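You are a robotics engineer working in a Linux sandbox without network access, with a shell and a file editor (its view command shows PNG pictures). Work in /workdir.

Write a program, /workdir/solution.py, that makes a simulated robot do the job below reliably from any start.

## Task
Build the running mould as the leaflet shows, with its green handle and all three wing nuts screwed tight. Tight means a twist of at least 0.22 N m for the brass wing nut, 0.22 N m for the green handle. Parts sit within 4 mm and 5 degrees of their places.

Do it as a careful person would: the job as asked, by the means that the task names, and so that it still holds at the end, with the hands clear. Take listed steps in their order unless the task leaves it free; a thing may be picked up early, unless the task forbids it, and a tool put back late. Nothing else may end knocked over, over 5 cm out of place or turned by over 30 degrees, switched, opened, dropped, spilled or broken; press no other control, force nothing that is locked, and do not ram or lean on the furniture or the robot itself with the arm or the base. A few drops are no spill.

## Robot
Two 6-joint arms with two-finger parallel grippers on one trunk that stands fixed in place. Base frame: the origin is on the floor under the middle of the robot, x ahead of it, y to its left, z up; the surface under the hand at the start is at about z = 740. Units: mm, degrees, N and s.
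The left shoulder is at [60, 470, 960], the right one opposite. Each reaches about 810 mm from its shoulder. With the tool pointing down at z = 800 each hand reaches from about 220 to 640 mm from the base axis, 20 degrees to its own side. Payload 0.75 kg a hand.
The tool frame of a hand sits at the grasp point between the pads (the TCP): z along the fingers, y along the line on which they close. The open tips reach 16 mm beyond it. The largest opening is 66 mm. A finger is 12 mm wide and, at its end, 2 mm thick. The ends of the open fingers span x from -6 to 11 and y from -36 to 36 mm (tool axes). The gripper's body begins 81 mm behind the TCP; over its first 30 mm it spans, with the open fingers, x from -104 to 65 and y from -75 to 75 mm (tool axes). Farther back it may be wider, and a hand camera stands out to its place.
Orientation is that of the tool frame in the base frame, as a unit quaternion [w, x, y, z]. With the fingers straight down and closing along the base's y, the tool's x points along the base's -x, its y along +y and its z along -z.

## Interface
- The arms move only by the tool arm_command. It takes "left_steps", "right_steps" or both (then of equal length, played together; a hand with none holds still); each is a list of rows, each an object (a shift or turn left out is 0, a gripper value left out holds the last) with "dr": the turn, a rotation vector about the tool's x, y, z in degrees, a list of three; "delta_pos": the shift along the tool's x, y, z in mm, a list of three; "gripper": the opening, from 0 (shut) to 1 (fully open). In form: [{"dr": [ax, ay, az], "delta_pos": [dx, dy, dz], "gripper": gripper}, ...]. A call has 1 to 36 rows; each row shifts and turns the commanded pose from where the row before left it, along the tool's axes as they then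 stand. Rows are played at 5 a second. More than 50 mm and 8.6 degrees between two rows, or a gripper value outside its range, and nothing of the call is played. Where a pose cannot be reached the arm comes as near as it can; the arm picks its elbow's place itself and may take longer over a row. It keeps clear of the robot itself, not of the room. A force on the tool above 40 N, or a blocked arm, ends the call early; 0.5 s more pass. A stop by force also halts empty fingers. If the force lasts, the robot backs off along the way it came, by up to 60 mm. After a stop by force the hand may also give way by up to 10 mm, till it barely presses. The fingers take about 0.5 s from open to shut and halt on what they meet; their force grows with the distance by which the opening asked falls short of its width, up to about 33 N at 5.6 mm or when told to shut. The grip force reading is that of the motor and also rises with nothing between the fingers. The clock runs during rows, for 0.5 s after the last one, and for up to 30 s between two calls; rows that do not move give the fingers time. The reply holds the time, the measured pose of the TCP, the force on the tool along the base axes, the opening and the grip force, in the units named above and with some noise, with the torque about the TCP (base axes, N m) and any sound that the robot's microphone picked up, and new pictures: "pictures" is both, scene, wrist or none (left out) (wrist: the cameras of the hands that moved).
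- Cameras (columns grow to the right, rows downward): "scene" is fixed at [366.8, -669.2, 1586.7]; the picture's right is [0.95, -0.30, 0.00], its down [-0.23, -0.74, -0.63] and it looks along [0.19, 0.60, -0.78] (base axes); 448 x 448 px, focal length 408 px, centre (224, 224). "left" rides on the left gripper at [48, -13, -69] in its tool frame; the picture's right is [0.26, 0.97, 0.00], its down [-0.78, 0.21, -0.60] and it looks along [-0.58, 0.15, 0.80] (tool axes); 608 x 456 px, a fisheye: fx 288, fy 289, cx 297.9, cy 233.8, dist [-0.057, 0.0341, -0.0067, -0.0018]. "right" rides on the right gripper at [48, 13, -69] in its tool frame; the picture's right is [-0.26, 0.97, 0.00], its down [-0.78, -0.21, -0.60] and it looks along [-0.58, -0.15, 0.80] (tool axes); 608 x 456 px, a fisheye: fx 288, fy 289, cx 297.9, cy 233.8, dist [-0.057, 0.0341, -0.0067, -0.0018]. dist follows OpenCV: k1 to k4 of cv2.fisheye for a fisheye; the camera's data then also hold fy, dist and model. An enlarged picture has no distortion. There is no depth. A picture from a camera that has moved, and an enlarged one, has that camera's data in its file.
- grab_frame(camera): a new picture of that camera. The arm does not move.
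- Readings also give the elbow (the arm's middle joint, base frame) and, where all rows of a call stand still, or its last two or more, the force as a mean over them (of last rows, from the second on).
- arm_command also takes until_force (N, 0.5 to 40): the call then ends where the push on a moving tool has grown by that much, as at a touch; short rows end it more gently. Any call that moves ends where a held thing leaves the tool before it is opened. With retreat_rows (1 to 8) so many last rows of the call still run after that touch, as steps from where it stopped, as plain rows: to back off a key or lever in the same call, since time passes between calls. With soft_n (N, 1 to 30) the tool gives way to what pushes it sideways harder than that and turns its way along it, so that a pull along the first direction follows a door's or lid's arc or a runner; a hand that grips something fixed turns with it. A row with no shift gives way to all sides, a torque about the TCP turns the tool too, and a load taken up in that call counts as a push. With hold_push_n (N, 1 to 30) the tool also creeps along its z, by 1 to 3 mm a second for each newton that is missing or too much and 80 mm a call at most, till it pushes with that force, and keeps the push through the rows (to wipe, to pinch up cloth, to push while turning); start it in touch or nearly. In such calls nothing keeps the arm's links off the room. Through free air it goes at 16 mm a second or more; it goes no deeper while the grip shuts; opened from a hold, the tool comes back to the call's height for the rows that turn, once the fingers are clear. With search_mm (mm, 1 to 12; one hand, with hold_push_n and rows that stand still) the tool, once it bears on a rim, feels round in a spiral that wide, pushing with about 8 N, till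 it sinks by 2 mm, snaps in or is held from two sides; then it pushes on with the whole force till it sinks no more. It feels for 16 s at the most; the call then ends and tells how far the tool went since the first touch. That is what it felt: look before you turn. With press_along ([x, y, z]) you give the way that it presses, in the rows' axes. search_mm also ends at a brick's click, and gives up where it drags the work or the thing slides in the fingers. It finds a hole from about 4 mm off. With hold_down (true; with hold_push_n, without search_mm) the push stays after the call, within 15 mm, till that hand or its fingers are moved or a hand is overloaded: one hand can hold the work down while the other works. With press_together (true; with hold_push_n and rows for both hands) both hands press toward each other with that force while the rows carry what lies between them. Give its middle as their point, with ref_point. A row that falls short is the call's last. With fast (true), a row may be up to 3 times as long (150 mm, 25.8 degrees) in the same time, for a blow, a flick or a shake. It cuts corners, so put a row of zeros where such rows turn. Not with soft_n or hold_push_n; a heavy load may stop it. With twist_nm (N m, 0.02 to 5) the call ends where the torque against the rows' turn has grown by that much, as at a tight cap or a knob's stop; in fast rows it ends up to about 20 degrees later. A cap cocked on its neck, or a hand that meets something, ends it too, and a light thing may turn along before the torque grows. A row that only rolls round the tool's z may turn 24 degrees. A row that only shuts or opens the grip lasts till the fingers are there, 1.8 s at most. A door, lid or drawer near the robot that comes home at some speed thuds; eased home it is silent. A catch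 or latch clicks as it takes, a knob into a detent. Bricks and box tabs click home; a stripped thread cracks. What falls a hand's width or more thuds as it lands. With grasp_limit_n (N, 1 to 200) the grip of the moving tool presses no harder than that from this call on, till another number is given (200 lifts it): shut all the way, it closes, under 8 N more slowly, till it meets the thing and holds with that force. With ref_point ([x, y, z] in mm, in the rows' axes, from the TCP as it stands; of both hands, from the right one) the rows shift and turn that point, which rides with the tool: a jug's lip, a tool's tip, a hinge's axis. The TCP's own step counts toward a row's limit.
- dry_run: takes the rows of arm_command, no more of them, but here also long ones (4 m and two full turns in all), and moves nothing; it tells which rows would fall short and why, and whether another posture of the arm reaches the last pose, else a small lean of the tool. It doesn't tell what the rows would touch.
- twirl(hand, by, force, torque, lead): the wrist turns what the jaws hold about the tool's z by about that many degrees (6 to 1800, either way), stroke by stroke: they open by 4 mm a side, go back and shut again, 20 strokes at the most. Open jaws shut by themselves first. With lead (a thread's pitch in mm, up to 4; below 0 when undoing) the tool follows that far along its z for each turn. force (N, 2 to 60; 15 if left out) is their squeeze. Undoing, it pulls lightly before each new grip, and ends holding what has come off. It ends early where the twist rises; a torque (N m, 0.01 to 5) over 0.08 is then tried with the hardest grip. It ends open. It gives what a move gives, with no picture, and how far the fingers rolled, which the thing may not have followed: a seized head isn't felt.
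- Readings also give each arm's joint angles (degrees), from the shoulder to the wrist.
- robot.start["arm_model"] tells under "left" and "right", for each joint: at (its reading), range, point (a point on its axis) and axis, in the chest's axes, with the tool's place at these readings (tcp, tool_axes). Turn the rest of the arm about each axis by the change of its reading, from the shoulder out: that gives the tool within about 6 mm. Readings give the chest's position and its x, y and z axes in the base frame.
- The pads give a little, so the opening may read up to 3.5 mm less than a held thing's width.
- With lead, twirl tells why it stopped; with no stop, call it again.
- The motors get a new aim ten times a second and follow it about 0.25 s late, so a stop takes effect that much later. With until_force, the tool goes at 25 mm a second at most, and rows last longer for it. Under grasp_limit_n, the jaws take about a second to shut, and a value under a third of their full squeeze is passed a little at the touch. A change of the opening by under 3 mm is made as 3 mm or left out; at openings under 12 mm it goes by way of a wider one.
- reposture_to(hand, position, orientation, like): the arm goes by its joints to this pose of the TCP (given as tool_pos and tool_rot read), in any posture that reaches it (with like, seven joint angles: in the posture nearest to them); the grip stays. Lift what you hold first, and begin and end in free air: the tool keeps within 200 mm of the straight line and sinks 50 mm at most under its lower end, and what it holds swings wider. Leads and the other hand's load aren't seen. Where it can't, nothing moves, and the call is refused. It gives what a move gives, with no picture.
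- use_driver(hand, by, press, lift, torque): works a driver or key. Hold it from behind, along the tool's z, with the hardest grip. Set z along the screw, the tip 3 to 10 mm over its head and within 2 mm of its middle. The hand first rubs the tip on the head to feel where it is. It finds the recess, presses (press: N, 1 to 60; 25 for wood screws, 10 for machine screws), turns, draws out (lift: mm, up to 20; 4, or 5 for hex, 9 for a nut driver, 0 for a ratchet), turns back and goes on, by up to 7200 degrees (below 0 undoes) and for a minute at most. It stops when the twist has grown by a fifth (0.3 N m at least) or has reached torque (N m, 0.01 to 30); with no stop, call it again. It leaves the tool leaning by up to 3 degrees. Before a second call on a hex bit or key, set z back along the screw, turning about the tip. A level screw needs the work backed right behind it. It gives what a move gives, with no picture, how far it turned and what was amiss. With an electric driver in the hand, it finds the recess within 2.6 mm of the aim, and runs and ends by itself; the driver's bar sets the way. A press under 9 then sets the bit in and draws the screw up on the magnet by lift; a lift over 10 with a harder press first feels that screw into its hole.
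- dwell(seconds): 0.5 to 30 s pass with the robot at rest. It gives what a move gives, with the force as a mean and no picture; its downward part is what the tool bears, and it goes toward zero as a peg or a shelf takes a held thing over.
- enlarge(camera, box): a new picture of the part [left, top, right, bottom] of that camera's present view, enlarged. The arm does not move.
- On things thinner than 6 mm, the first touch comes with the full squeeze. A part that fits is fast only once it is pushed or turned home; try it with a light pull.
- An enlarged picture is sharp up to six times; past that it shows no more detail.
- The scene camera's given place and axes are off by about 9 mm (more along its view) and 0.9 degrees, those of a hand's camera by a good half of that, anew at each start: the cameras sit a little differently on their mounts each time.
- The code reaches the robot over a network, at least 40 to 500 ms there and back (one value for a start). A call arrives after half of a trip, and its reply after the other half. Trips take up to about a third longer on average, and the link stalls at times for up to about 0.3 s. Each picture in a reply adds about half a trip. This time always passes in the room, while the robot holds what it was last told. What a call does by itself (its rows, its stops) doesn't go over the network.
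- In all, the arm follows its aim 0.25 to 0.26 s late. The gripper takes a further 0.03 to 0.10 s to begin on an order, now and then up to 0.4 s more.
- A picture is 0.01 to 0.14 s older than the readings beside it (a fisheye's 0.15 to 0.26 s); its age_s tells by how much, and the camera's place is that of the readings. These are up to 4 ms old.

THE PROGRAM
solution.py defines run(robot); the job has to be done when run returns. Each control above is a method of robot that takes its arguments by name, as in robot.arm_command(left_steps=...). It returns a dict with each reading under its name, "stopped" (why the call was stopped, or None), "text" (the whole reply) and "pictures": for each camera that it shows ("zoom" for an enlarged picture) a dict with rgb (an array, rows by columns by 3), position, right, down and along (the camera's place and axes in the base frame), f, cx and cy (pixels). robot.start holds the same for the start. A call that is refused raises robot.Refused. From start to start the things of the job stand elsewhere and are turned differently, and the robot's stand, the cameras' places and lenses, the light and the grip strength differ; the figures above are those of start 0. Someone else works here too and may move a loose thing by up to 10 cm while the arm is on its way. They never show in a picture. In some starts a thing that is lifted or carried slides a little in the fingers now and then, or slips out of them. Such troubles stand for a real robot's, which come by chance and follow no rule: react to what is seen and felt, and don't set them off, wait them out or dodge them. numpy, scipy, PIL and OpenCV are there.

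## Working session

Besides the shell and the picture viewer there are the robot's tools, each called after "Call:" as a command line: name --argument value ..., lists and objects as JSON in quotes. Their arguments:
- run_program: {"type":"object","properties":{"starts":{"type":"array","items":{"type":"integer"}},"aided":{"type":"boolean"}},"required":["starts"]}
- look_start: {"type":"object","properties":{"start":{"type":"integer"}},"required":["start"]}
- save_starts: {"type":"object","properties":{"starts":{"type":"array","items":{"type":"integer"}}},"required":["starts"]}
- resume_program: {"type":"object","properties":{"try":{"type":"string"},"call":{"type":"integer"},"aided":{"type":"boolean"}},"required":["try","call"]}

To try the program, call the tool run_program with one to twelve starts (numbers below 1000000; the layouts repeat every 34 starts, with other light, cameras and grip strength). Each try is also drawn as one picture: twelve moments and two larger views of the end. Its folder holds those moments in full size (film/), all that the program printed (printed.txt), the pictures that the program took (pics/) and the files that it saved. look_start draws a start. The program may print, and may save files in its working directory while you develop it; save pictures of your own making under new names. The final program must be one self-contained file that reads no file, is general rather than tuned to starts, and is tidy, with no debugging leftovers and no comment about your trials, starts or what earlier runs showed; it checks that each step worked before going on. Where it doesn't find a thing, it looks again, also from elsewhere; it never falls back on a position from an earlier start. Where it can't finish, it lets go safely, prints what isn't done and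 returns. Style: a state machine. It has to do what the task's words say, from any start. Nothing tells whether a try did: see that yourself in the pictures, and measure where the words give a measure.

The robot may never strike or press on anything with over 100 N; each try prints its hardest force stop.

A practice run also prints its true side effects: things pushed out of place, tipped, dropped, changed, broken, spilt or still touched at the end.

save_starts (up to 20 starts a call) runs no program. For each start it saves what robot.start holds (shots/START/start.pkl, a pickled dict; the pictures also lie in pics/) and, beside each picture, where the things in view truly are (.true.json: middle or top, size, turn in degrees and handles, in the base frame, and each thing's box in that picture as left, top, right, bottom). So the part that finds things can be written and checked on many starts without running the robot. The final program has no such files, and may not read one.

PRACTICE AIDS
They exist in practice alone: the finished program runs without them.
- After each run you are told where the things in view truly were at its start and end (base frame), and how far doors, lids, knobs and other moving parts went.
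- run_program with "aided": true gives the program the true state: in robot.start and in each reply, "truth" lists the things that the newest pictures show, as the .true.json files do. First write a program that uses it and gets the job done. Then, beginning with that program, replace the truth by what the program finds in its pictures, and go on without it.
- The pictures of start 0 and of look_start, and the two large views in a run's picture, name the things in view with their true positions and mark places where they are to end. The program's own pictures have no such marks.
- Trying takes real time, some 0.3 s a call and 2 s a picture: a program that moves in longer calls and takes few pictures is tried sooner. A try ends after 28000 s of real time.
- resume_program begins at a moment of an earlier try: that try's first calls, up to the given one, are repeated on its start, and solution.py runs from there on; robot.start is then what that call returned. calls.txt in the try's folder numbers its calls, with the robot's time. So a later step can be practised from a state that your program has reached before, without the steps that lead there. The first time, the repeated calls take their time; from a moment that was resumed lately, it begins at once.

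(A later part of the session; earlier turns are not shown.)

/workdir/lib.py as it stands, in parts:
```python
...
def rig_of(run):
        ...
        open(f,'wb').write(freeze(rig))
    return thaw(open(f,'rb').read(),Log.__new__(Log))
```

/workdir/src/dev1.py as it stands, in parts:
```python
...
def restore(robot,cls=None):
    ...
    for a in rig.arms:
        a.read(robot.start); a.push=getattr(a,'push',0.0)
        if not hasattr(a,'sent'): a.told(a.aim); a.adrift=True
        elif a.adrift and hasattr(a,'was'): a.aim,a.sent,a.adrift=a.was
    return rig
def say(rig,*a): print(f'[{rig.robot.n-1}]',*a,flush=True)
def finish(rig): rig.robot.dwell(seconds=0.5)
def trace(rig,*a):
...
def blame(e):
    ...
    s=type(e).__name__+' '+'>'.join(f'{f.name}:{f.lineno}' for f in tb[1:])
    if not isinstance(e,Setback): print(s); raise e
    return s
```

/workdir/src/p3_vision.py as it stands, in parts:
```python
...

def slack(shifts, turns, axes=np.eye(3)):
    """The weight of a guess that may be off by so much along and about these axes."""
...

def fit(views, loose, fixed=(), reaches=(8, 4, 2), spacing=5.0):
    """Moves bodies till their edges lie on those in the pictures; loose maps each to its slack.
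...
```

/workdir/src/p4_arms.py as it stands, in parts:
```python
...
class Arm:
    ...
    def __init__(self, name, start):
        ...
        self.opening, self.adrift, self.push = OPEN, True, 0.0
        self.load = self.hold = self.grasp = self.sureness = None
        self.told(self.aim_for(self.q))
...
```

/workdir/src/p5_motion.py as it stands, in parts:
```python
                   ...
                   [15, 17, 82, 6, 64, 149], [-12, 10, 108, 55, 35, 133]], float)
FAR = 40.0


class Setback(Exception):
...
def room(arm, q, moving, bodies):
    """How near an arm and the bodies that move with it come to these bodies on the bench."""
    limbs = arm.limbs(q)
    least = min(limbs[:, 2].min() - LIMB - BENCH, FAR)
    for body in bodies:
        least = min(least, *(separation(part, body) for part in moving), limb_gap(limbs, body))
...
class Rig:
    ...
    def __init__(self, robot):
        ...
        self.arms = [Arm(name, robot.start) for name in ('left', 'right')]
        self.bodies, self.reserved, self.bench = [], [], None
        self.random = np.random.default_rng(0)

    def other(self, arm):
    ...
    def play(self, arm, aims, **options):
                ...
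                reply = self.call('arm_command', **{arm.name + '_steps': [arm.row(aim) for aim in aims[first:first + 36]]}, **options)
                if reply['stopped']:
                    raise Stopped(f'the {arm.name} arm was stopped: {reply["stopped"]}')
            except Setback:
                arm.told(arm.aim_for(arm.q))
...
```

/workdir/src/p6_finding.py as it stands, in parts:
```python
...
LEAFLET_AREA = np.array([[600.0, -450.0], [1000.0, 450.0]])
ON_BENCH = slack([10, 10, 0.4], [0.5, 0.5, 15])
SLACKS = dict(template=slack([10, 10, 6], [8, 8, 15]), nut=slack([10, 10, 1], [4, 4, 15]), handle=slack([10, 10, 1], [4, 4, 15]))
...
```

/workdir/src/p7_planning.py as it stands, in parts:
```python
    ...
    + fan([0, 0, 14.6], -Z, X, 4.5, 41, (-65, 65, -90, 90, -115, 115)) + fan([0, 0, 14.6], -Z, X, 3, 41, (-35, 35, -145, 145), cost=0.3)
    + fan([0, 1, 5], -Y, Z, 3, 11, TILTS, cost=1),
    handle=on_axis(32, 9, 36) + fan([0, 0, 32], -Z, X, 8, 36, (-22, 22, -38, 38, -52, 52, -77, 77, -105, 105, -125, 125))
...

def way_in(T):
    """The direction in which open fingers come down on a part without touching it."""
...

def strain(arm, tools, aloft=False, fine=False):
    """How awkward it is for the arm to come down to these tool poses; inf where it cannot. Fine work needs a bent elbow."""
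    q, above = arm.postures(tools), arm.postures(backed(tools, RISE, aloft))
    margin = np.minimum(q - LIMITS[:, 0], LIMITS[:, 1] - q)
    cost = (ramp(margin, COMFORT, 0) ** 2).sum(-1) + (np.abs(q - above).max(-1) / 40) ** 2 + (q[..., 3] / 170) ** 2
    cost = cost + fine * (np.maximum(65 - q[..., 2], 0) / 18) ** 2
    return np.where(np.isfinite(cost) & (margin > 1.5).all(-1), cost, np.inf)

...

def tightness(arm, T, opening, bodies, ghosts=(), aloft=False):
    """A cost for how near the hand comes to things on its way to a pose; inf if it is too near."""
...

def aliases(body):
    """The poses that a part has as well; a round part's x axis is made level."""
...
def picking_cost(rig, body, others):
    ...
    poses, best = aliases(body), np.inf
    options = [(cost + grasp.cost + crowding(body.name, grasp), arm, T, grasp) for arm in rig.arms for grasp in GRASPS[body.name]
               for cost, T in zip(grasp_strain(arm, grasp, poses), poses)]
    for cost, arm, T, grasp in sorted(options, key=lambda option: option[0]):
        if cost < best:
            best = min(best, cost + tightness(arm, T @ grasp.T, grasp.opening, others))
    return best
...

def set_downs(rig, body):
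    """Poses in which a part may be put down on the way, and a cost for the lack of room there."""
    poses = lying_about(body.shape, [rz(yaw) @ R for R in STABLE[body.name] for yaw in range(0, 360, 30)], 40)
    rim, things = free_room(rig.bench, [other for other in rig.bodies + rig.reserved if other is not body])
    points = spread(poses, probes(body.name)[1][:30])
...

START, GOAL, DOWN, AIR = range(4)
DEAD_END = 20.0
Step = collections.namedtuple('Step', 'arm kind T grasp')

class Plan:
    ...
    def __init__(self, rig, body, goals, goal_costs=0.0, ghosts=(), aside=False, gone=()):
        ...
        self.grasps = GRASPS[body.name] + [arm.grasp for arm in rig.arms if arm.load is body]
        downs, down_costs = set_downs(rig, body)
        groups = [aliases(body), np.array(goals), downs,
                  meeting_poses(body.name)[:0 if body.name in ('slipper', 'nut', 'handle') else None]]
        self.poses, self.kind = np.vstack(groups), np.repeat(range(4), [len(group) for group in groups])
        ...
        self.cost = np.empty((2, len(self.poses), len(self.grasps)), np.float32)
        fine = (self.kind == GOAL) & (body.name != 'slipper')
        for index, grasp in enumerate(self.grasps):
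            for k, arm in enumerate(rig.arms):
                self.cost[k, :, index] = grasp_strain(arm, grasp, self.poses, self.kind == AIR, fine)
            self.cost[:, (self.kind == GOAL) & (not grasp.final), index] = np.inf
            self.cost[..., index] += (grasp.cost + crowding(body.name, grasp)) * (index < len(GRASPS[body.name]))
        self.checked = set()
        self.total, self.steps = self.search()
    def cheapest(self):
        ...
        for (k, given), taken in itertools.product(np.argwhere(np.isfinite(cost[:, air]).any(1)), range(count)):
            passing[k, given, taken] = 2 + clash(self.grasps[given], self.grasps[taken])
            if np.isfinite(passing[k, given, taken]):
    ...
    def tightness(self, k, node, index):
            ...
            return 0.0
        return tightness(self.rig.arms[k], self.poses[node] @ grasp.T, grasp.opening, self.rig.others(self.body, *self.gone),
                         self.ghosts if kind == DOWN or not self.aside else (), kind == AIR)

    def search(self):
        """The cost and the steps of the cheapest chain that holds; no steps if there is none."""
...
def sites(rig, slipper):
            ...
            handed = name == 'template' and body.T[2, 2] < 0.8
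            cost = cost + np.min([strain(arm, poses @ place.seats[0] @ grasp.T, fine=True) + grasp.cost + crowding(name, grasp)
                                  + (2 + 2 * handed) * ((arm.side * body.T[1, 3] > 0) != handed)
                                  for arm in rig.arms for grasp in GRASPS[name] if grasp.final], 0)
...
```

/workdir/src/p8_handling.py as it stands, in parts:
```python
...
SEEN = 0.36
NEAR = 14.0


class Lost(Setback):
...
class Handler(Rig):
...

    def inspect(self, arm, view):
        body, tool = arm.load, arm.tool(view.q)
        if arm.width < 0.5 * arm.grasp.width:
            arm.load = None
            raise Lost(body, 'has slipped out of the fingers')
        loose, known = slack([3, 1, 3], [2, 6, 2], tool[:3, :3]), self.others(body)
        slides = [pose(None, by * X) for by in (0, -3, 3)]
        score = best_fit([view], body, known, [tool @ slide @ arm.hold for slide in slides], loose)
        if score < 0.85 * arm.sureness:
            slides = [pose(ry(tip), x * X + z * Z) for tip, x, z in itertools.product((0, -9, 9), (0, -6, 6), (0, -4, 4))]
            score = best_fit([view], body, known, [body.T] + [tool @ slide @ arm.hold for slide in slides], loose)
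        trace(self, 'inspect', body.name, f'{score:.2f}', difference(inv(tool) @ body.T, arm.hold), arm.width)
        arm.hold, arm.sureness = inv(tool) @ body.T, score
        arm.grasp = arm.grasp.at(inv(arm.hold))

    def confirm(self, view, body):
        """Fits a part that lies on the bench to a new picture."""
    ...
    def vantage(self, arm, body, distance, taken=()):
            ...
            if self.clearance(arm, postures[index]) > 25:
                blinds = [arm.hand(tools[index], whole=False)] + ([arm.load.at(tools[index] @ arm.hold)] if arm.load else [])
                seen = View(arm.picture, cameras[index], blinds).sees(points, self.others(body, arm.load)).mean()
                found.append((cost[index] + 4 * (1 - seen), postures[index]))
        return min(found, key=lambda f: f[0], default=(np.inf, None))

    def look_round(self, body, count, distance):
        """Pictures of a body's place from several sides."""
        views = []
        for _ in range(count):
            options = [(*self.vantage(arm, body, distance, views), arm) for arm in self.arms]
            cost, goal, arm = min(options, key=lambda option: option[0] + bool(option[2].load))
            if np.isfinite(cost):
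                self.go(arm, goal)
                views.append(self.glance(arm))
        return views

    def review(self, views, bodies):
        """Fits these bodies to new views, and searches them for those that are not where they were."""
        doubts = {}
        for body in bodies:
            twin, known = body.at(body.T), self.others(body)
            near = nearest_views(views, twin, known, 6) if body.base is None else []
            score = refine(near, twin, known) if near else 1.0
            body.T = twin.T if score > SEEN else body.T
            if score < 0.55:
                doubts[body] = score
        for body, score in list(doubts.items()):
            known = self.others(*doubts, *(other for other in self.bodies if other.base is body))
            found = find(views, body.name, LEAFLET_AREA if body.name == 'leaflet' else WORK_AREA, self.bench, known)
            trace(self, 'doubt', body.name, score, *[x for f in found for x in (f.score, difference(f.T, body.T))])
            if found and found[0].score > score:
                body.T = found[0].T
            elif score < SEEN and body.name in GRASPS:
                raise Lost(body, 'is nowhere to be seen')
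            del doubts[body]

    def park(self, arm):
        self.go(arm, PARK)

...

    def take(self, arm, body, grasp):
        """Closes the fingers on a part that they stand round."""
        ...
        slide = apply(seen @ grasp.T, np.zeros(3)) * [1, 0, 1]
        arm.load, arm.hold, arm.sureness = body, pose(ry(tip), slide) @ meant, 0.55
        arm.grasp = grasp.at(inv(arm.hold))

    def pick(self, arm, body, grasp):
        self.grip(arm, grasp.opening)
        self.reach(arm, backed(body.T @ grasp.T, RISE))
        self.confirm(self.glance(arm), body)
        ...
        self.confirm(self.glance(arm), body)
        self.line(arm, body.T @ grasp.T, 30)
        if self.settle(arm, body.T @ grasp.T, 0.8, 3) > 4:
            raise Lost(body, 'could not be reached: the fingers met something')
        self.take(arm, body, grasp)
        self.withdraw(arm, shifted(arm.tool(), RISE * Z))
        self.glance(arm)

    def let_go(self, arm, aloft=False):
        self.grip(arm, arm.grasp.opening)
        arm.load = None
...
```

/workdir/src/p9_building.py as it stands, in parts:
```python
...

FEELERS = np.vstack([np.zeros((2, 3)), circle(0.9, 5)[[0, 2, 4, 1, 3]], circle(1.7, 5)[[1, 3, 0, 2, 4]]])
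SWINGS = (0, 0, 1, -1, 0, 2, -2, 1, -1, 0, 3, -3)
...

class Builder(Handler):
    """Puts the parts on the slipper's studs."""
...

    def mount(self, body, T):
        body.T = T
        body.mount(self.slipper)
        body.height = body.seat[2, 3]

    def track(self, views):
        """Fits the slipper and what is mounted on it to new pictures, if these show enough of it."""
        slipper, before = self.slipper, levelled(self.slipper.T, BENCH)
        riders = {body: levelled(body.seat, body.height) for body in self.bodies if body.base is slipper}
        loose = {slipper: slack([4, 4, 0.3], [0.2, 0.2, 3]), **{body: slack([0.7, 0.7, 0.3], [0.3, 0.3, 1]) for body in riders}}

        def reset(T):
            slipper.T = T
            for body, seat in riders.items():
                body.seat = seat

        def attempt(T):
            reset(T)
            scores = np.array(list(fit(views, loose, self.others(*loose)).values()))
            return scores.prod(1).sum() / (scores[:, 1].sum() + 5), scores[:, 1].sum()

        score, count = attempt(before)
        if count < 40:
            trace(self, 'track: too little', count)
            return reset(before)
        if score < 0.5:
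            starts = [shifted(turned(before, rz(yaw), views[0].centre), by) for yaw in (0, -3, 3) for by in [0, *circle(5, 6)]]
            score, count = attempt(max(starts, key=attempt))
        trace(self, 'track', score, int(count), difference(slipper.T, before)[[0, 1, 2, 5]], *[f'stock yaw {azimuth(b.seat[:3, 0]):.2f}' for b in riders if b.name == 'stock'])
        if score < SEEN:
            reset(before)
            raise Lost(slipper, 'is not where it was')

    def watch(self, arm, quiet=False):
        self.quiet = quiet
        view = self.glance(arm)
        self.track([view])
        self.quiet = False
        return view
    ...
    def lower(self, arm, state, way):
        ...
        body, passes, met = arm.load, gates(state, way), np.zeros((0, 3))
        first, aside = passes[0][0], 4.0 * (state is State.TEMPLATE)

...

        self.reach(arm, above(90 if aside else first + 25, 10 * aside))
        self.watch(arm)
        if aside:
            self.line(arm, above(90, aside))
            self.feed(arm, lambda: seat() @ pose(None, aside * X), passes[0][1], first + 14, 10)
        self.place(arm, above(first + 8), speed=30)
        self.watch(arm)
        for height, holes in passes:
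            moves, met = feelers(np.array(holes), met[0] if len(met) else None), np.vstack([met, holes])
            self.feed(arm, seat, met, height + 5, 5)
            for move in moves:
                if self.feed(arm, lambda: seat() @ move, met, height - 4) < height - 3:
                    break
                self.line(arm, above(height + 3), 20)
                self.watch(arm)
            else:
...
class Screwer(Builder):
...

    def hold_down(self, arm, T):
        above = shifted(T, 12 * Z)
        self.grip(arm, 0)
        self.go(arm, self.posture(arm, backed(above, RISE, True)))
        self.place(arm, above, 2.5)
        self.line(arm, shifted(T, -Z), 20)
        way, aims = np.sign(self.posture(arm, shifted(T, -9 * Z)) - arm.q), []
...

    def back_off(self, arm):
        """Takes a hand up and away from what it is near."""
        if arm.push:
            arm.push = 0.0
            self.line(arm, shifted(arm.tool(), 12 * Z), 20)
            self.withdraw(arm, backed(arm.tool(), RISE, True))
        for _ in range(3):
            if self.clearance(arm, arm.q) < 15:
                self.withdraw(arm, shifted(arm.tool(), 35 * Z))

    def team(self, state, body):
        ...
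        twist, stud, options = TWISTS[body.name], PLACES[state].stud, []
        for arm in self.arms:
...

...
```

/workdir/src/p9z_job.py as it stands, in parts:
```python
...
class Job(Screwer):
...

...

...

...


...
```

```bash
. /workdir/env.sh; cd /workdir; cp -r src tmp/src_bak_ctx9; cat > tmp/e1.py <<'E'
from ed import *
# ---- p3: slack with a pivot
between('p3','def slack(','def fit(','''def slack(shifts, turns, axes=np.eye(3), pivot=np.zeros(3)):
    """The weight of a guess that may be off by so much along and about these axes, at a pivot so far from its middle."""
    carry = np.eye(6)
    carry[:3, 3:] = np.radians(np.cross(np.eye(3), pivot)).T
    return carry.T @ block_diag(*(axes @ np.diag(np.ones(3) / np.square(off)) @ axes.T for off in (shifts, turns))) @ carry


''')
sub('p4','self.load = self.hold = self.grasp = self.sureness = None','self.load = self.hold = self.grasp = self.sureness = self.illusion = None')
# ---- p5: plinth, out of reach
sub('p5','FAR = 40.0\n','''FAR = 40.0
TRUNK = Body('trunk', Shape().block((0, 187), (-900, 900), (700, 847)).done(2000), np.eye(4))
''',
'''    least = min(limbs[:, 2].min() - LIMB - BENCH, FAR)
''','''    least = min(limbs[:, 2].min() - LIMB - BENCH, *(separation(part, TRUNK) for part in moving))
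''',
'''How near an arm and the bodies that move with it come to these bodies on the bench."""''','''How near an arm and the bodies that move with it come to the robot's trunk and to these bodies on the bench."""''',
'''                if reply['stopped']:
                    raise Stopped(f'the {arm.name} arm was stopped: {reply["stopped"]}')
''','''                if reply['stopped'] or 'out of reach' in reply['text']:
                    raise Stopped(f'the {arm.name} arm was stopped: {reply["stopped"] or "out of reach"}')
''',
'''        self.bodies, self.reserved, self.bench = [], [], None
''','''        self.bodies, self.reserved, self.bench = [], [], None
        self.failures = collections.Counter()
''')
sub('p6','ON_BENCH = slack([10, 10, 0.4], [0.5, 0.5, 15])','ON_BENCH = slack([10, 10, 0.08], [0.15, 0.15, 15])')
# ---- p7
between('p7','def tightness(arm','def aliases','''def tightness(arm, T, opening, bodies, ghosts=(), aloft=False, part=None):
    """A cost for how near the hand comes to things on its way to a pose; inf if it is too near, or meets the part it is after."""
    least = FAR
    for back in (0, 20, RISE):
        tool = backed(T, back, aloft)
        q, hand = arm.postures(tool), arm.hand(tool, opening)
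        if np.isnan(q).any() or part and separation(hand, part) < 1.5:
            return np.inf
        least = min(least, room(arm, q, [hand], bodies) - back / 10, min((separation(hand, ghost) for ghost in ghosts), default=FAR) - 18)
    return 2 * ramp(least, 10, 1) ** 2 if least > 1 else np.inf


''')
sub('p7','''    options = [(cost + grasp.cost + crowding(body.name, grasp), arm, T, grasp) for arm in rig.arms for grasp in GRASPS[body.name]
''','''    options = [(cost + dislike(rig, body, grasp), arm, T, grasp) for arm in rig.arms for grasp in GRASPS[body.name]
''','''cost + tightness(arm, T @ grasp.T, grasp.opening, others))''','''cost + tightness(arm, T @ grasp.T, grasp.opening, others, part=body.at(T)))''',
'''def way_in(T):''','''def dislike(rig, body, grasp):
    """What speaks against a grasp wherever the part lies."""
    return grasp.cost + crowding(body.name, grasp) + 2 * rig.failures[body, grasp]


def way_in(T):''',
'''def set_downs(rig, body):
    """Poses in which a part may be put down on the way, and a cost for the lack of room there."""
    poses = lying_about(body.shape, [rz(yaw) @ R for R in STABLE[body.name] for yaw in range(0, 360, 30)], 40)
''','''def set_downs(rig, body, lies):
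    """Poses in which a part may be put down in one of these lies, and a cost for the lack of room there."""
    poses = lying_about(body.shape, [rz(yaw) @ R for R in lies for yaw in range(0, 360, 30)], 40)
''',
'''[other for other in rig.bodies + rig.reserved if other is not body])''','''rig.others(body) + rig.reserved + [TRUNK])''',
'downs, down_costs = set_downs(rig, body)','downs, down_costs = set_downs(rig, body, STABLE[body.name])',
'''        fine = (self.kind == GOAL) & (body.name != 'slipper')
        for index, grasp in enumerate(self.grasps):
            for k, arm in enumerate(rig.arms):
                self.cost[k, :, index] = grasp_strain(arm, grasp, self.poses, self.kind == AIR, fine)
            self.cost[:, (self.kind == GOAL) & (not grasp.final), index] = np.inf
            self.cost[..., index] += (grasp.cost + crowding(body.name, grasp)) * (index < len(GRASPS[body.name]))
''','''        goal, overhead = self.kind == GOAL, groups[GOAL] @ pose(None, OVERHEAD[body.name])
        for (k, arm), (index, grasp) in itertools.product(enumerate(rig.arms), enumerate(self.grasps)):
            cost = grasp_strain(arm, grasp, self.poses, self.kind == AIR, goal & (body.name != 'slipper'))
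            cost[goal] += np.where(grasp.final & (leeway(arm.postures(overhead @ grasp.T)) > 3).all(1), 0, np.inf)
            self.cost[k, :, index] = cost + (dislike(rig, body, grasp) if grasp in GRASPS[body.name] else 0)
''',
'''        return tightness(self.rig.arms[k], self.poses[node] @ grasp.T, grasp.opening, self.rig.others(self.body, *self.gone),
                         self.ghosts if kind == DOWN or not self.aside else (), kind == AIR)
''','''        return tightness(self.rig.arms[k], self.poses[node] @ grasp.T, grasp.opening, self.rig.others(self.body, *self.gone),
                         self.ghosts if kind == DOWN or not self.aside else (), kind == AIR,
                         self.body.at(self.poses[node]) if grasp in GRASPS[self.body.name] else None)
''',
'''START, GOAL, DOWN, AIR = range(4)
''','''START, GOAL, DOWN, AIR = range(4)
OVERHEAD = dict(slipper=45 * Z, stock=86 * Z, template=90 * Z + 40 * X, brace=56 * Z, nut=35 * Z, handle=35 * Z)
''',
'''def strain(arm, tools''','''def leeway(q):
    return np.minimum(q - LIMITS[:, 0], LIMITS[:, 1] - q)


def strain(arm, tools''',
'''    margin = np.minimum(q - LIMITS[:, 0], LIMITS[:, 1] - q)
    cost = (ramp(margin, COMFORT, 0) ** 2)''','''    cost = (ramp(leeway(q), COMFORT, 0) ** 2)''','(margin > 1.5).all(-1)','(leeway(q) > 1.5).all(-1)',
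'''            cost = cost + np.min([strain(arm, poses @ place.seats[0] @ grasp.T, fine=True) + grasp.cost + crowding(name, grasp)
''','''            cost = cost + np.min([strain(arm, poses @ place.seats[0] @ grasp.T, fine=True) + dislike(rig, body, grasp)
''')
# ---- p8
between('p8','    def inspect(','    def confirm(','''    def inspect(self, arm, view):
        body, tool = arm.load, arm.tool(view.q)
        if arm.width < 0.5 * arm.grasp.width:
            arm.load = None
            raise Lost(body, 'has slipped out of the fingers')
        loose, known = slack([3, 1, 3], [2, 6, 2], tool[:3, :3], tool[:3, 3] - body.centre), self.others(body)
        seeming, slides = shifted(arm.hold, arm.illusion), [pose(None, by * X) for by in (0, -3, 3)]
        score = best_fit([view], body, known, [tool @ slide @ seeming for slide in slides], loose)
        if score < 0.85 * arm.sureness:
            slides = [pose(ry(tip), x * X + z * Z) for tip, x, z in itertools.product((0, -9, 9), (0, -6, 6), (0, -4, 4))]
            score = best_fit([view], body, known, [body.T] + [tool @ slide @ seeming for slide in slides], loose)
        trace(self, 'inspect', body.name, f'{score:.2f}', difference(inv(tool) @ body.T, seeming), arm.width, arm.illusion)
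        arm.hold, arm.sureness = shifted(inv(tool) @ body.T, -arm.illusion), score
        arm.grasp, body.T = arm.grasp.at(inv(arm.hold)), tool @ arm.hold

''')
between('p8','    def look_round(','    def park(','''    def look_round(self, body, count, distance):
        """Pictures of a body's place from several sides, taken by empty hands."""
        views = []
        for _ in range(count):
            options = [(*self.vantage(arm, body, distance, views), arm) for arm in self.arms if not arm.load]
            cost, goal, arm = min(options, key=lambda option: option[0], default=(np.inf, None, None))
            if np.isfinite(cost):
                self.go(arm, goal)
                views.append(self.glance(arm))
        return views

    def review(self, views, bodies):
        """Fits these bodies to new views, and searches them for those that are not where they were; returns the missing."""
        doubts, missing = {}, []
        for body in bodies:
            twin, known = body.at(body.T), self.others(body)
            near = nearest_views(views, twin, known, 6) if body.base is None else []
            score = refine(near, twin, known) if near else 1.0
            body.T = twin.T if score > SEEN else body.T
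            if score < 0.55:
                doubts[body] = score
        for body, score in list(doubts.items()):
            known = self.others(*doubts, *(other for other in self.bodies if other.base is body))
            found = find(views, body.name, LEAFLET_AREA if body.name == 'leaflet' else WORK_AREA, self.bench, known)
            trace(self, 'doubt', body.name, score, *[x for f in found for x in (f.score, difference(f.T, body.T))])
            if found and found[0].score > score:
                body.T = found[0].T
            elif score < SEEN:
                missing.append(body)
            del doubts[body]
        return missing

''')
sub('p8','''                blinds = [arm.hand(tools[index], whole=False)] + ([arm.load.at(tools[index] @ arm.hold)] if arm.load else [])
                seen = View(arm.picture, cameras[index], blinds).sees(points, self.others(body, arm.load)).mean()
''','''                seen = View(arm.picture, cameras[index], [arm.hand(tools[index], whole=False)]).sees(points, self.others(body)).mean()
''','''        arm.load, arm.hold, arm.sureness = body, pose(ry(tip), slide) @ meant, 0.55
        arm.grasp = grasp.at(inv(arm.hold))
''','''        arm.load, arm.hold, arm.sureness, arm.illusion = body, pose(ry(tip), slide) @ meant, 0.55, np.zeros(3)
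        arm.grasp = grasp.at(inv(arm.hold))

    def gauge(self, arm):
        """Learns how far the camera misjudges a narrow load, while that still stands where it is known to be."""
        known = arm.hold
        self.glance(arm)
        arm.illusion = (arm.hold @ inv(known))[:3, 3] * [1, 0, 1]
        arm.hold = shifted(arm.hold, -arm.illusion)
''','''    def pick(self, arm, body, grasp):
        self.grip(arm, grasp.opening)
''','''    def pick(self, arm, body, grasp):
        self.grip(arm, grasp.opening)
''','''        self.line(arm, body.T @ grasp.T, 30)
        if self.settle''','''        self.failures[body, grasp] += 1
        self.line(arm, body.T @ grasp.T, 30)
        if self.settle''','''        self.take(arm, body, grasp)
        self.withdraw(arm, shifted(arm.tool(), RISE * Z))
''','''        self.take(arm, body, grasp)
        self.failures[body, grasp] -= 1
        if body.name == 'stock':
            self.gauge(arm)
        self.withdraw(arm, shifted(arm.tool(), RISE * Z))
''','''    def take(self, arm, body, grasp):''','''    def back_off(self, arm):
        """Takes a hand away from what it is near: a load upwards, empty fingers by the freest way."""
        def freedom(way):
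            postures = arm.postures(np.array([shifted(arm.tool(), by * way) for by in (8, 20, 35)]))
            return sum(self.clearance(arm, q) if np.isfinite(q).all() else -FAR for q in postures)

        if arm.push:
            arm.push = 0.0
            self.line(arm, shifted(arm.tool(), 12 * Z), 20)
        for _ in range(3):
            if self.clearance(arm, arm.q) < 15:
                way = Z if arm.load else max((Z, -way_in(arm.tool()), -arm.tool()[:3, 2]), key=freedom)
                self.withdraw(arm, shifted(arm.tool(), 35 * way))

    def press(self, arm, T, force):
        """Brings shut fingertips down on what they touch at T, and keeps them pressed on it."""
        self.place(arm, shifted(T, 10 * Z), 2.5)
        self.line(arm, shifted(T, -Z), 20)
        way, aims = np.sign(self.posture(arm, shifted(T, -9 * Z)) - arm.q), []
        for arm.push in np.linspace(0, force, 6):
            aims.append(arm.aim_for(arm.q, way))
        self.play(arm, aims + aims[-1:])
        trace(self, 'pressing', difference(arm.tool(), T)[:3], angle_between(T[:3, 2], -Z))
        if arm.tool()[2, 3] < T[2, 3] - 6:
            raise Setback('the fingertips have missed what they were to press on')

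    def take(self, arm, body, grasp):''')
between('p8','    def hand_over(','    def bring(','''    def unload(self, arm, anyhow):
        """Puts a load down where it can be taken again; if need be, lets go of it as it is held, just above the bench."""
        body = arm.load
        steps = Plan(self, body, [body.T], np.inf, aside=True).steps
        if len(steps) == 1:
            return self.put(arm, steps[0].T)
        poses, costs = set_downs(self, body, [body.T[:3, :3]])
        tools = poses @ inv(arm.hold)
        tools = shifted(tools, max(0, 3 - lowest(arm.hand(tools[0], arm.grasp.opening))) * Z)
        for T in tools[np.argsort(costs + strain(arm, tools))[:300 * anyhow]]:
            if tightness(arm, T, arm.grasp.opening, self.others(body)) < 1:
                return self.put(arm, T @ arm.hold)

    def hand_over(self, giver, T, taker, grasp):
        body, views = giver.load, []
        self.reach(giver, T @ inv(giver.hold))
        self.glance(giver)
        self.grip(taker, grasp.opening)
        self.go(taker, self.posture(taker, backed(body.T @ grasp.T, RISE, True)))
        for back, slides in ((RISE, itertools.product((0, -6, 6), (0, -5, 5, -10, 10))), (NEAR, [(0, 0)])):
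            self.place(taker, backed(body.T @ grasp.T, back, True))
            views.append(self.glance(taker))
            before, starts = body.T, [giver.tool() @ shifted(giver.hold, [x, 0, z]) for x, z in slides]
            score = best_fit(views, body, self.others(body), starts, slack(3, 4))
            trace(self, 'taker sees', score, difference(inv(giver.tool()) @ body.T, giver.hold))
            giver.hold = inv(giver.tool()) @ (body.T if score > SEEN else before)
        self.failures[body, grasp] += 1
        self.place(taker, body.T @ grasp.T, 1.0, 30)
        self.take(taker, body, grasp)
        self.failures[body, grasp] -= 1
        self.let_go(giver, True)
        self.glance(taker)

    def slide(self, body):
        """Lays shut fingertips on a part that no grasp gets at, and slides it along the bench."""
        way = best_slide(self, body)
        if not way:
            raise Stuck(body)
        (arm, T, by), before = way, body.centre
        trace(self, 'slide', body.name, arm.name, by, angle_between(T[:3, 2], -Z))
        self.reach(arm, shifted(T, RISE * Z))
        self.confirm(self.glance(arm), body)
        self.grip(arm, 0)
        self.failures[body] += 1
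        self.press(arm, shifted(T, body.centre - before), DRAG)
        self.line(arm, shifted(arm.tool(), by), 40)
        trace(self, 'slid', difference(arm.tool(), shifted(T, by))[:3])
        body.T = shifted(body.T, by)
        self.back_off(arm)
        self.grip(arm, OPEN)
        if self.review(self.look_round(body, 2, 200 + body.shape.radius), [body]) or norm(body.centre - before) < 15:
            raise Lost(body, 'has not slid as meant')

''')
sub('p8','NEAR = 14.0\n','NEAR = 14.0\nDRAG = 8.0\n')
# ---- p9
between('p9_','FEELERS = ','class Builder','''FEELERS = np.vstack([np.zeros((2, 3)), circle(0.9, 5)[[0, 2, 4, 1, 3]], circle(1.7, 5)[[1, 3, 0, 2, 4]], circle(2.5, 4)[[1, 3, 0, 2]]])
SWINGS = (0, 0, 1, -1, 0, 2, -2, 1, -1, 0, 3, -3, 0, 0, 0, 0)
Gate = collections.namedtuple('Gate', 'height points lean', defaults=[np.zeros(3)])


def gates(state, flipped):
    """The heights above its seat at which these points of a part may catch, and the way to lean it past."""
    far = (-89 if flipped else 89) * X
    return {State.STOCK: [Gate(61, [[0, 0, 18]]), Gate(21.5, [[0, 25, 18]])],
            State.TEMPLATE: [Gate(32.7, [[0, 132, 70]]), Gate(14, [[0, 20, 56]], -X), Gate(8.9, [[0, 0, 70]])],
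            State.LOW_BRACE: [Gate(30.7, [far]), Gate(19, [-far])], State.HIGH_BRACE: [Gate(19, [far, -far])]}[state]


def feelers(gate, pivot):
    """Small moves with which a part feels its way past a gate; it swings about the pivot once that sits on a stud."""
    points = np.array(gate.points)
    if pivot is None:
        return [shifted(turned(np.eye(4), rz(0.4 * swing), points.mean(0)), off) for off, swing in zip(FEELERS, SWINGS)]
    return [shifted(turned(np.eye(4), rz(np.degrees(swing / norm((points[0] - pivot)[:2]))), pivot), (1 + index % 3) * gate.lean)
            for index, swing in enumerate(SWINGS[:12])]


''')
between('p9_','    def mount(','    def watch(','''    def mount(self, body, T):
        body.T = T
        body.mount(self.slipper)

    def track(self, views):
        """Fits the slipper and what is mounted on it to new pictures, if these show enough of it."""
        slipper, before = self.slipper, levelled(self.slipper.T, BENCH)
        riders = {body: body.seat for body in self.bodies if body.base is slipper}
        loose = {body: slack([0.4, 0.4, 0.2], [0.2, 0.2, 1], pivot=body.T[:3, 3] - body.centre) for body in riders}
        loose[slipper] = slack([4, 4, 0.3], [0.2, 0.2, 3])

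        def reset(T):
            slipper.T = T
            for body, seat in riders.items():
                body.seat = seat

        def attempt(T):
            reset(T)
            scores = np.array(list(fit(views, loose, self.others(*loose)).values()))
            return scores.prod(1).sum() / (scores[:, 1].sum() + 5), scores[:, 1].sum()

        score, count = attempt(before)
        if count < 40:
            trace(self, 'track: too little', count)
            return reset(before)
        if score < 0.5:
            starts = [shifted(turned(before, rz(yaw), views[0].centre), by) for yaw in (0, -3, 3) for by in [0, *circle(5, 6)]]
            score, count = attempt(max(starts, key=attempt))
        if score < SEEN:
            reset(before)
            raise Lost(slipper, 'is not where it was')
        swinging = [body for body in self.named('stock') + self.named('template') if body in riders]
        if swinging and max(view.sees(apply(swinging[-1].T, RIDGE), self.bodies).mean() for view in views) > 0.4:
            riders.update({body: seats(CENTRE_STUD, 0, [np.clip(azimuth(swinging[-1].seat[:3, 0]), -2, 2)])[0] for body in swinging})
        trace(self, 'track', score, int(count), difference(slipper.T, before)[[0, 1, 2, 5]], *[f'stock yaw {azimuth(s[:3, 0]):.2f}' for b, s in riders.items() if b.name == 'stock'])
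        reset(slipper.T)

''')
sub('p9_','''Gate = collections''','''RIDGE = np.mgrid[-9:10:18, 60:151:10, 73:74].reshape(3, -1).T
Gate = collections''',
'''        first, aside = passes[0][0], 4.0''','''        first, aside = passes[0].height, 4.0''',
'''        self.reach(arm, above(90 if aside else first + 25, 10 * aside))
        self.watch(arm)
        if aside:
            self.line(arm, above(90, aside))
            self.feed(arm, lambda: seat() @ pose(None, aside * X), passes[0][1], first + 14, 10)
''','''        self.reach(arm, seat() @ pose(None, OVERHEAD[body.name]) @ inv(arm.hold))
        self.watch(arm)
        if aside:
            self.line(arm, above(OVERHEAD[body.name][2], aside))
            self.feed(arm, lambda: seat() @ pose(None, aside * X), passes[0].points, first + 14, 10)
''','''        for height, holes in passes:
            moves, met = feelers(np.array(holes), met[0] if len(met) else None), np.vstack([met, holes])
            self.feed(arm, seat, met, height + 5, 5)
            for move in moves:
                if self.feed(arm, lambda: seat() @ move, met, height - 4) < height - 3:
                    break
                self.line(arm, above(height + 3), 20)
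''','''        for gate in passes:
            moves, met = feelers(gate, met[0] if len(met) else None), np.vstack([met, gate.points])
            self.feed(arm, lambda: seat() @ moves[0], met, gate.height + 5, 5)
            for move in moves:
                if self.feed(arm, lambda: seat() @ move, met, gate.height - 4) < gate.height - 3:
                    break
                self.line(arm, above(gate.height + 3), 20)
''')
between('p9_','    def hold_down(','    def team(','''    def hold_down(self, arm, T):
        self.grip(arm, 0)
        self.go(arm, self.posture(arm, backed(shifted(T, 12 * Z), RISE, True)))
        self.press(arm, T, HOLD)

''')
# ---- job
sub('p9z',"if foresee and not held and picking_cost","if foresee and not held and not self.failures[body] and picking_cost")
between('p9z','    def check(','def run(robot','''    def check(self):
        """Looks the mould over from several sides and takes the hands away."""
        views = self.look_round(self.slipper.at(self.slipper.T @ pose(None, 50 * Y)), 3, 280)
        self.track(views)
        for state, body in self.parts.items():
            twin = body.at(body.T)
            score = refine(views, twin, self.others(body), loose=slack(2, 2))
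            trace(self, state.name, score, difference(twin.T, body.T))
            if score < SEEN or norm(twin.centre - body.centre) > 4:
                print(f'The {state.name.lower().replace("_", " ")} was not seen in its place at the end.')
        for arm in self.arms:
            self.park(arm)
        print('All steps are done.')
        return State.DONE

    def free_hands(self, anyhow):
        for arm in self.arms:
            if arm.load and arm.width < 0.5 * arm.grasp.width:
                arm.load = None
            if not arm.load and not arm.push and self.clearance(arm, arm.q) < 15:
                self.grip(arm, arm.width + 16)
        for arm in sorted(self.arms, key=lambda arm: bool(arm.load)):
            self.back_off(arm)
        for arm in self.arms:
            if arm.load:
                self.unload(arm, anyhow)

    def recover(self):
        """Frees the hands and looks again where everything is."""
        count, lost = self.setbacks[self.pending()], getattr(self.trouble, 'body', None)
        self.free_hands(count > 2)
        if State.SURVEY in self.finished:
            views, loose = self.survey(10.0 * (count > 1)), self.others(*(arm.load for arm in self.arms))
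            if lost in loose:
                views += self.look_round(lost, 3, 200 + lost.shape.radius)
            if lost in self.review(views, loose):
                raise Lost(lost, 'is nowhere to be seen')
        return self.pending()

    def give_up(self):
        """Says what is not done, puts down what is held and takes the hands away."""
        print('Not done:', ', '.join(state.name.lower().replace('_', ' ') for state in PLACES if state not in self.finished))
        try:
            self.free_hands(True)
        finally:
            for arm in self.arms:
                self.park(arm)
        return State.DONE


''')
sub('dev1.py','''def say(rig,*a): print(f'[{rig.robot.n-1}]',*a,flush=True)''','''def say(rig,*a):
    with open('trace.txt','a') as f: print(f'[{rig.robot.n-1}]',*a,file=f)''',
'''    if not isinstance(e,Setback): print(s); raise e
    return s''','''    if not isinstance(e,Setback): print(s); raise e
    return s+' : '+str(e)''',
'''a.push=getattr(a,'push',0.0)
''','''a.push=getattr(a,'push',0.0); a.illusion=getattr(a,'illusion',np.zeros(3)); rig.failures=getattr(rig,'failures',collections.Counter())
''',
'''    return thaw(open(f,'rb').read(),Log.__new__(Log))''' if 0 else 'def finish(rig)','def finish(rig)')
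sub('/workdir/lib.py',"    return thaw(open(f,'rb').read(),Log.__new__(Log))","    rig=thaw(open(f,'rb').read(),Log.__new__(Log)); rig.failures=collections.Counter()\n    return rig")
E
python tmp/e1.py 2>&1 || PYTHONPATH=. python tmp/e1.py; grep -n "height = \|\.height" src/p[1-9]*.py | head
```

```text
src/p9_building.py:102:        stalls, left = 0, self.height(arm.load, goal(), points)
src/p9_building.py:107:            before, left = left, self.height(arm.load, goal(), points)
src/p9_building.py:115:        first, aside = passes[0].height, 4.0 * (state is State.TEMPLATE)
src/p9_building.py:132:            self.feed(arm, lambda: seat() @ moves[0], met, gate.height + 5, 5)
src/p9_building.py:134:                if self.feed(arm, lambda: seat() @ move, met, gate.height - 4) < gate.height - 3:
src/p9_building.py:136:                self.line(arm, above(gate.height + 3), 20)
src/p9_building.py:202:            sunk = self.height(body, at(0, ROLL), foot)
```

```bash
. /workdir/env.sh; cd /workdir; python - <<'E'
from ed import *
sub('p7','''        least = min(least, room(arm, q, [hand], bodies) - back / 10, min((separation(hand, ghost) for ghost in ghosts), default=FAR) - 18)
''','''        least = min(least, room(arm, q, [hand], bodies) - back / 10,
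                    *(min(separation(hand, ghost), limb_gap(arm.limbs(q), ghost)) - 18 for ghost in ghosts))
''')
E
time timeout 570 bash tall.sh 'n<18' | cut -c1-330
```

```text
real	9m30.004s
user	8m17.713s
sys	0m1.430s
```

```bash
cd /workdir; sleep 20; cat tmp/s1 tmp/s2 | sort -n | cut -c1-330; pgrep -fa tsim
```

```text
0 50s [340. -80.] -100  nu~5 sl6 ha~5 | st4l te5l ha2r[0.2] br2r br2r nu2l[0.1] nu8ddddr[0.1] nu9ddddr[0.4]
1 62s [300. 120.] -80  sl4 br~5 nu~6 nu~10 ha~8 nu~5 | st2l te2l ha5ddl[0.2] br2l br3r nu2l[0.1] nu5ddr[0.2] nu5ddl[0.1]
2 50s [380.  60.] -160  sl3 ha~8 SLIDE-br(inf>0.1,50) nu~7 nu~10 | st2l te6Hr ha7ddl[1.2] br3r br2r SLIDE-nu(0.5>0.1,50) nuinf !!! there is no free way to move the nut
3 30s [340. -80.] -100  sl4 SLIDE-br(inf>0.0,160) nu~9 nu~7 | st5l te5Hr ha5ddr[0.2] br2r br2r nu6ddl[0.1] nu2r[0.1] nu5ddr[0.4]
4 45s [ 340. -120.] -100  br~5 nu~9 sl4 nu~5 nu~5 SLIDE-nu(inf>0.5,160) | st6ddr te8Hr ha5ddr[0.2] br4r br2r nu2r[0.9] nu2r[0.1] nu5ddr[0.1]
5 65s [420. -40.] 90  br~5 sl5 nu~9 nu~5 nu~9 | st5l te6Hr ha5ddr[0.5] br2r br2r nu5ddr[0.1] nu11ddddddl[0.2] nu2r[0.5]
6 39s [340. -60.] -100  nu~10 sl6 SLIDE-br(inf>0.0,80) nu~9 nu~9 | st5l te5Hr ha5ddr[0.2] br3r br2r nu6ddl[0.1] nu2r[0.1] nu6ddr[1.1]
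7 91s [360. -60.] -110  sl3 SLIDE-te(inf>0.0,50) SLIDE-br(inf>0.0,120) nu~9 nu~9 | st3l te5Hr ha5ddr[0.2] br3r br2r nu6ddl[0.1] nu2r[0.1] nu5ddr[1.2]
8 42s [400.  40.] 90  sl3 ha~8 br~7 nu~8 | st2l te6Hr ha5ddl[0.2] br2r br2r nu7ddddr[0.1] nu5ddl[0.2] nu10ddddr[0.4]
9 81s [380.  80.] -80  sl4 ha~10 nu~11 nu~13 ha~5 nu~9 nu~13 | st2l te9Hr ha2l[0.2] br10Hl br4r SLIDE-nu(0.0>0.0,50) nuinf !!! there is no free way to move the nut
10 67s [420.  80.] 40  st~5 br~5 sl6 SLIDE-nu(inf>0.6,120) nu~10 nu~9 ha~9 nu~9 nu~7 | st2l te2l ha6ddl[0.6] br2r br2l nu5ddr[0.3] nu9ddddl[0.2] nu2l[0.1]
11 39s [340.  40.] -60  sl4 ha~9 nu~9 SLIDE-nu(inf>0.7,50) nu~9 | st2l te5Hr ha5ddl[0.2] br2l br3r nu8ddddl[0.1] nu5ddr[0.1] nu8ddddl[0.1]
12 52s [300.  80.] -80  sl4 ha~6 br~6 nu~8 br~6 nu~9 | st2l te2l ha2l[0.2] br8Hl br2r SLIDE-nu(0.4>0.3,50) nuinf !!! there is no free way to move the nut
13 107s [300.  60.] -80  sl3 SLIDE-te(inf>0.0,50) nu~9 nu~9 nu~9 nu~8 | st2l te8ddHr ha7ddr[0.2] br8Hl br2r SLIDE-nu(0.5>0.4,50) nuinf !!! there is no free way to move the nut
14 84s [320.   0.] 140  ha~9 SLIDE-br(inf>0.1,120) br~5 sl3 SLIDE-te(inf>0.1,50) | st2l te5Hr ha4ddr[0.2] br2r br2r nu8ddddr[0.1] nu6ddl[0.1] nu5ddr[0.1]
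15 84s [300.  80.] -80  br~5 sl4 SLIDE-te(inf>0.1,50) ha~6 nu~9 nu~10 nu~8 nu~8 | st2l te6Hr ha2l[0.2] br2l br3r SLIDE-nu(0.5>0.5,50) nuinf !!! there is no free way to move the nut
16 76s [340. -80.] -100  ha~5 sl5 br~7 nu~9 SLIDE-nu(inf>1.2,50) nu~11 | st6l te8Hr ha2r[0.2] br2r br2r nu10ddddl[0.1] nu5ddr[0.1] nu5ddr[0.5]
8170 timeout 1500 python tsim.py n%2==1 and n<18
```

```bash
. /workdir/env.sh; cd /workdir; pkill -f tsim; cat > tmp/t13.py <<'E'
from lib import *
G=GRASPS['nut']
for i,g in enumerate(G):
    r=[]
    for t in G[:2]:
        giver, taker = (Body('', hand_shape(round(x.opening)), x.T) for x in (g, t))
        r.append(min(separation(giver.at(shifted(giver.T, -a * giver.T[:3, 2])), taker.at(shifted(taker.T, -b * taker.T[:3, 2]))) for a, b in ((0, 0), (20, 0), (0, 20))))
    if g.width<20: print(i,g.T[:3,2],g.T[:3,1],np.round(r,1), separation(Body('',hand_shape(round(g.opening)),g.T),Body('',SHAPES['nut'],np.eye(4))),separation(Body('',hand_shape(round(g.width)),g.T),Body('',SHAPES['nut'],np.eye(4))))
for n,G in GRASPS.items():
    print(n,[round(separation(Body('',hand_shape(round(g.opening)),g.T),Body('',SHAPES[n],np.eye(4)))) for g in G])
E
timeout 100 python tmp/t13.py
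```

```text
30 [ 0. -1.  0.] [0. 0. 1.] [15.1 16. ] 4.150606155395508 0.5
31 [ 0. -1.  0.] [ 0.  0. -1.] [15.1 16. ] 4.150606155395508 0.5
32 [-0.26 -0.97  0.  ] [0. 0. 1.] [10.4 11.5] 3.425729513168335 0.5
33 [-0.26 -0.97  0.  ] [ 0.  0. -1.] [8.3 9.7] 3.1633589267730713 0.25997912883758545
34 [ 0.26 -0.97  0.  ] [0. 0. 1.] [8.3 9.7] 3.1633589267730713 0.25997912883758545
35 [ 0.26 -0.97  0.  ] [ 0.  0. -1.] [10.4 11.5] 3.425729513168335 0.48044347763061523
36 [-0.5  -0.87  0.  ] [0. 0. 1.] [3.8 5.6] 2.4095067977905273 -0.6370315551757812
37 [-0.5  -0.87  0.  ] [ 0.  0. -1.] [1.9 4.2] 1.6920995712280273 -1.1424684524536133
38 [ 0.5  -0.87  0.  ] [0. 0. 1.] [1.9 4.2] 1.6920995712280273 -1.1424684524536133
39 [ 0.5  -0.87  0.  ] [ 0.  0. -1.] [3.8 5.6] 2.4095067977905273 -0.6370315551757812
40 [-0.71 -0.71  0.  ] [0. 0. 1.] [-4.2 -0.5] 1.3106040954589844 -1.4790623188018799
41 [-0.71 -0.71  0.  ] [ 0.  0. -1.] [-5.1 -2.4] 1.2184514999389648 -1.2952394485473633
42 [ 0.71 -0.71  0.  ] [0. 0. 1.] [-5.1 -2.4] 1.2184514999389648 -1.2952394485473633
43 [ 0.71 -0.71  0.  ] [ 0.  0. -1.] [-4.2 -0.5] 1.3106040954589844 -1.4790623188018799
44 [-0.84 -0.54  0.  ] [0. 0. 1.] [-6.5 -6.2] 1.1650991439819336 -2.323446273803711
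45 [-0.84 -0.54  0.  ] [ 0.  0. -1.] [-6.5 -6.5] 1.0283546447753906 -2.82375431060791
46 [ 0.84 -0.54  0.  ] [0. 0. 1.] [-6.5 -6.5] 1.0283546447753906 -2.82375431060791
47 [ 0.84 -0.54  0.  ] [ 0.  0. -1.] [-6.5 -6.2] 1.1650991439819336 -2.323446273803711
slipper [8, 8, 8, -2, -11, 3, -9, -22, -27, -14, -21, -27, -26, -26, -27, -27, -26, -27, 5, 5, 5, 5, 5, 0, 5, -15, -6, -14, -10, -27, -14, -15, -22, -26, -15, -15]
stock [8, 8, 8, 8, 8, 8, 8, -2, 8, 8, 8, 8, 6, 8, 8, 8, -9, 2, 8, 8, -7, -11, 8, -7, -14, -14, -3, -13, 8, 8, 8, 7, 7, 8, 8, 8, 8, 7, 7, 8]
brace [8, 8, 8, 8, 8, 8, 8, 8, 8, 8, 6, 8, 8, 6, -10, 8, 8, -10, 8, 8, 8, 8, 8, 8, 8, 8, -6, 5, 8, 8, 8, 8, 8, 8, 5, -6, 8, 8, 8, 8, 8, 8, 8, 8, 8, 8, 8, 8, 8, 8]
nut [9, 9, 8, 8, 8, 8, 8, 8, 8, 8, 8, 8, 8, 8, 8, 8, 8, 8, 8, 8, 8, 8, 8, 8, 8, 8, 8, 8, 8, 8, 4, 4, 3, 3, 3, 3, 2, 2, 2, 2, 1, 1, 1, 1, 1, 1, 1, 1]
handle [9, 9, 9, 9, 9, 9, 9, 9, 9, 9, 9, 9, 9, 9, 9, 9, 9, 9, 9, 9, 9, 9, 9, 9, 9, 9, 8, 8, 8, 8, 8, 8, 8, 8, 8, 8, 8, 8, 8, 8, 8, 8, 8, 8]
template [8, 8, 8, 8, 8, 8, 8, 8, 8, 8, 2, 8, 8, 8, -9, 3, 8, 4, 8, 8, 8, 8, 8, 8, 8, 8, 8, 8, 8, 8, 8, 0, 8, 8, 4, -13, 8, 8, 8, 8, 8, 8, 8, 8, 8, 8, 8, 8, 8, 0, 8, 8, -2, -14, 6, 6, 6, 5, 6, 6, 4, 4, 6, 6, 9, 9, 9, 9, 9, 9, 8, 7, 7, 8, 6, 6, 6, 6, 5, 6, 6, 6, 4, 4, 8, 8, 8, 8, 8, 8, 8, 8, 8, 8, 8, 8, 8, 8, 8, 8, 8, 8, 8, 8, 8, 8, 8, 8, 8, 8, 8, 8, 8, 8, 8, 8, 8, 8, 8, -7, 8, 8, -13, -13, 8, 8, -7, 8, 8, 8, -4, -14, 5, 4]
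```

```bash
. /workdir/env.sh; cd /workdir; python - <<'E'
from ed import *
sub('p7',"[:0 if body.name in ('slipper', 'nut', 'handle') else None]]","[:None if body.name in PASSING else 0]]",
"passing[k, given, taken] = 2 + clash(","passing[k, given, taken] = PASSING[self.body.name] + clash(",
"DEAD_END = 20.0\n","PASSING = dict(template=2, brace=2, stock=2, nut=6)\nDEAD_END = 20.0\n",
"fan([0, 1, 5], -Y, Z, 3, 11, TILTS, cost=1)","fan([0, 1, 5], -Y, Z, 3, 11, TILTS[:5], cost=1)")
E
time timeout 570 bash tall.sh 'n in (2,9,12,13,15,17)' | cut -c1-330
```

```text
2 77s [380.  60.] -160  sl3 ha~8 SLIDE-br(inf>0.1,50) nu~7 nu~10 | st2l te6Hr ha7ddl[1.2] br3r br2r SLIDE-nu(0.5>0.1,50) nuinf !!! there is no free way to move the nut
9 99s [380.  80.] -80  sl4 ha~10 nu~11 nu~13 ha~5 nu~9 nu~13 | st2l te9Hr ha2l[0.2] br10Hl br4r nu13ddHl[0.1] nu5ddr[0.5] nu14Hl[3.3]
12 58s [300.  80.] -80  sl4 ha~6 br~6 nu~8 br~6 nu~9 | st2l te2l ha2l[0.2] br8Hl br2r SLIDE-nu(0.4>0.3,50) nuinf !!! there is no free way to move the nut
13 107s [300.  60.] -80  sl3 SLIDE-te(inf>0.0,50) nu~9 nu~9 nu~9 nu~8 | st2l te8ddHr ha7ddr[0.2] br8Hl br2r nu11Hl[0.1] nu5ddr[0.1] nu11Hl[0.1]
15 86s [300.  80.] -80  br~5 sl4 SLIDE-te(inf>0.1,50) ha~6 nu~9 nu~10 nu~8 nu~8 | st2l te6Hr ha2l[0.2] br2l br3r nu11Hl[0.1] nu5ddr[0.1] nu11Hl[0.1]
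17 73s [340. 100.] 180  sl3 ha~8 SLIDE-br(inf>0.1,50) nu~8 nu~8 nu~10 | st2l te6Hr ha5ddl[1.3] br2r br2r nu11Hl[0.1] SLIDE-nu(0.0>0.0,50) nuinf !!! there is no free way to move the nut
real	6m5.006s
user	8m16.556s
sys	0m1.059s
```

```bash
. /workdir/env.sh; cd /workdir; python - <<'E'
from ed import *
sub('/workdir/tsim.py',"    except Setback as e: rig.log+=f' !!! {e}'","""    except Setback as e:
        rig.log+=f' !!! {e}'
        if p.part=='nut':
            b=rig.part(st); P=Plan(rig,b,rig.seats(st)); print(st,b.T[:3,3],b.T[2,2],rig.seats(st)[0,:3,3])
            for k in (0,1): print(k,[f'{P.cost[k,P.kind==kind].min():.1f}' for kind in range(4)],len(P.checked), [round(float(tightness(rig.arms[k],T@GRASPS['nut'][0].T,58,rig.others(b))),1) for T in rig.seats(st)])""")
E
time timeout 570 bash tall.sh 'n in (2,12,17)' | cut -c1-330
```

```text
0 ['inf', '0.0', '0.0', '0.0'] 329 [0.2, 0.2, 0.0, 0.4, 0.4, 0.4, 0.4, inf, 0.0, 0.4, 0.4, 0.4]
0 ['inf', '0.0', '0.0', '0.0'] 392 [0.4, 0.1, 0.0, 0.0, 0.4, 0.4, 0.4, inf, 0.0, 0.1, 0.4, 0.4]
0 ['inf', '0.5', '0.0', '0.0'] 301 [0.0, 0.4, 0.4, 0.4, 0.4, 0.0, 0.0, 0.4, 0.4, 0.4, 0.2, 0.0]
State.HIGH_NUT [ 495.36 -124.64  740.  ] 1.0 [230.  100.  835.6]
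State.LOW_NUT [ 295.36 -115.36  740.  ] 1.0 [483.37  97.62 823.6 ]
State.LOW_NUT [ 514.33 -225.49  748.  ] 6.123233995736766e-17 [280.9  188.33 823.6 ]
1 ['0.0', 'inf', '0.0', '0.0'] 329 [inf, inf, inf, inf, inf, inf, inf, inf, inf, inf, inf, inf]
1 ['0.1', 'inf', '0.0', '0.0'] 301 [inf, inf, inf, inf, inf, inf, inf, inf, inf, inf, inf, inf]
1 ['0.3', 'inf', '0.0', '0.0'] 392 [inf, inf, inf, inf, inf, inf, inf, inf, inf, inf, inf, inf]
2 83s [380.  60.] -160  sl3 ha~8 SLIDE-br(inf>0.1,50) nu~7 nu~10 | st2l te6Hr ha7ddl[1.2] br3r br2r SLIDE-nu(0.5>0.1,50) nuinf !!! there is no free way to move the nut
12 66s [300.  80.] -80  sl4 ha~6 br~6 nu~8 br~6 nu~9 | st2l te2l ha2l[0.2] br8Hl br2r SLIDE-nu(0.4>0.3,50) nuinf !!! there is no free way to move the nut
17 104s [340. 100.] 180  sl3 ha~8 SLIDE-br(inf>0.1,50) nu~8 nu~8 nu~10 | st2l te6Hr ha5ddl[1.3] br2r br2r nu11Hl[0.1] SLIDE-nu(0.0>0.0,50) nuinf !!! there is no free way to move the nut
real	2m29.232s
user	4m11.093s
sys	0m0.567s
```

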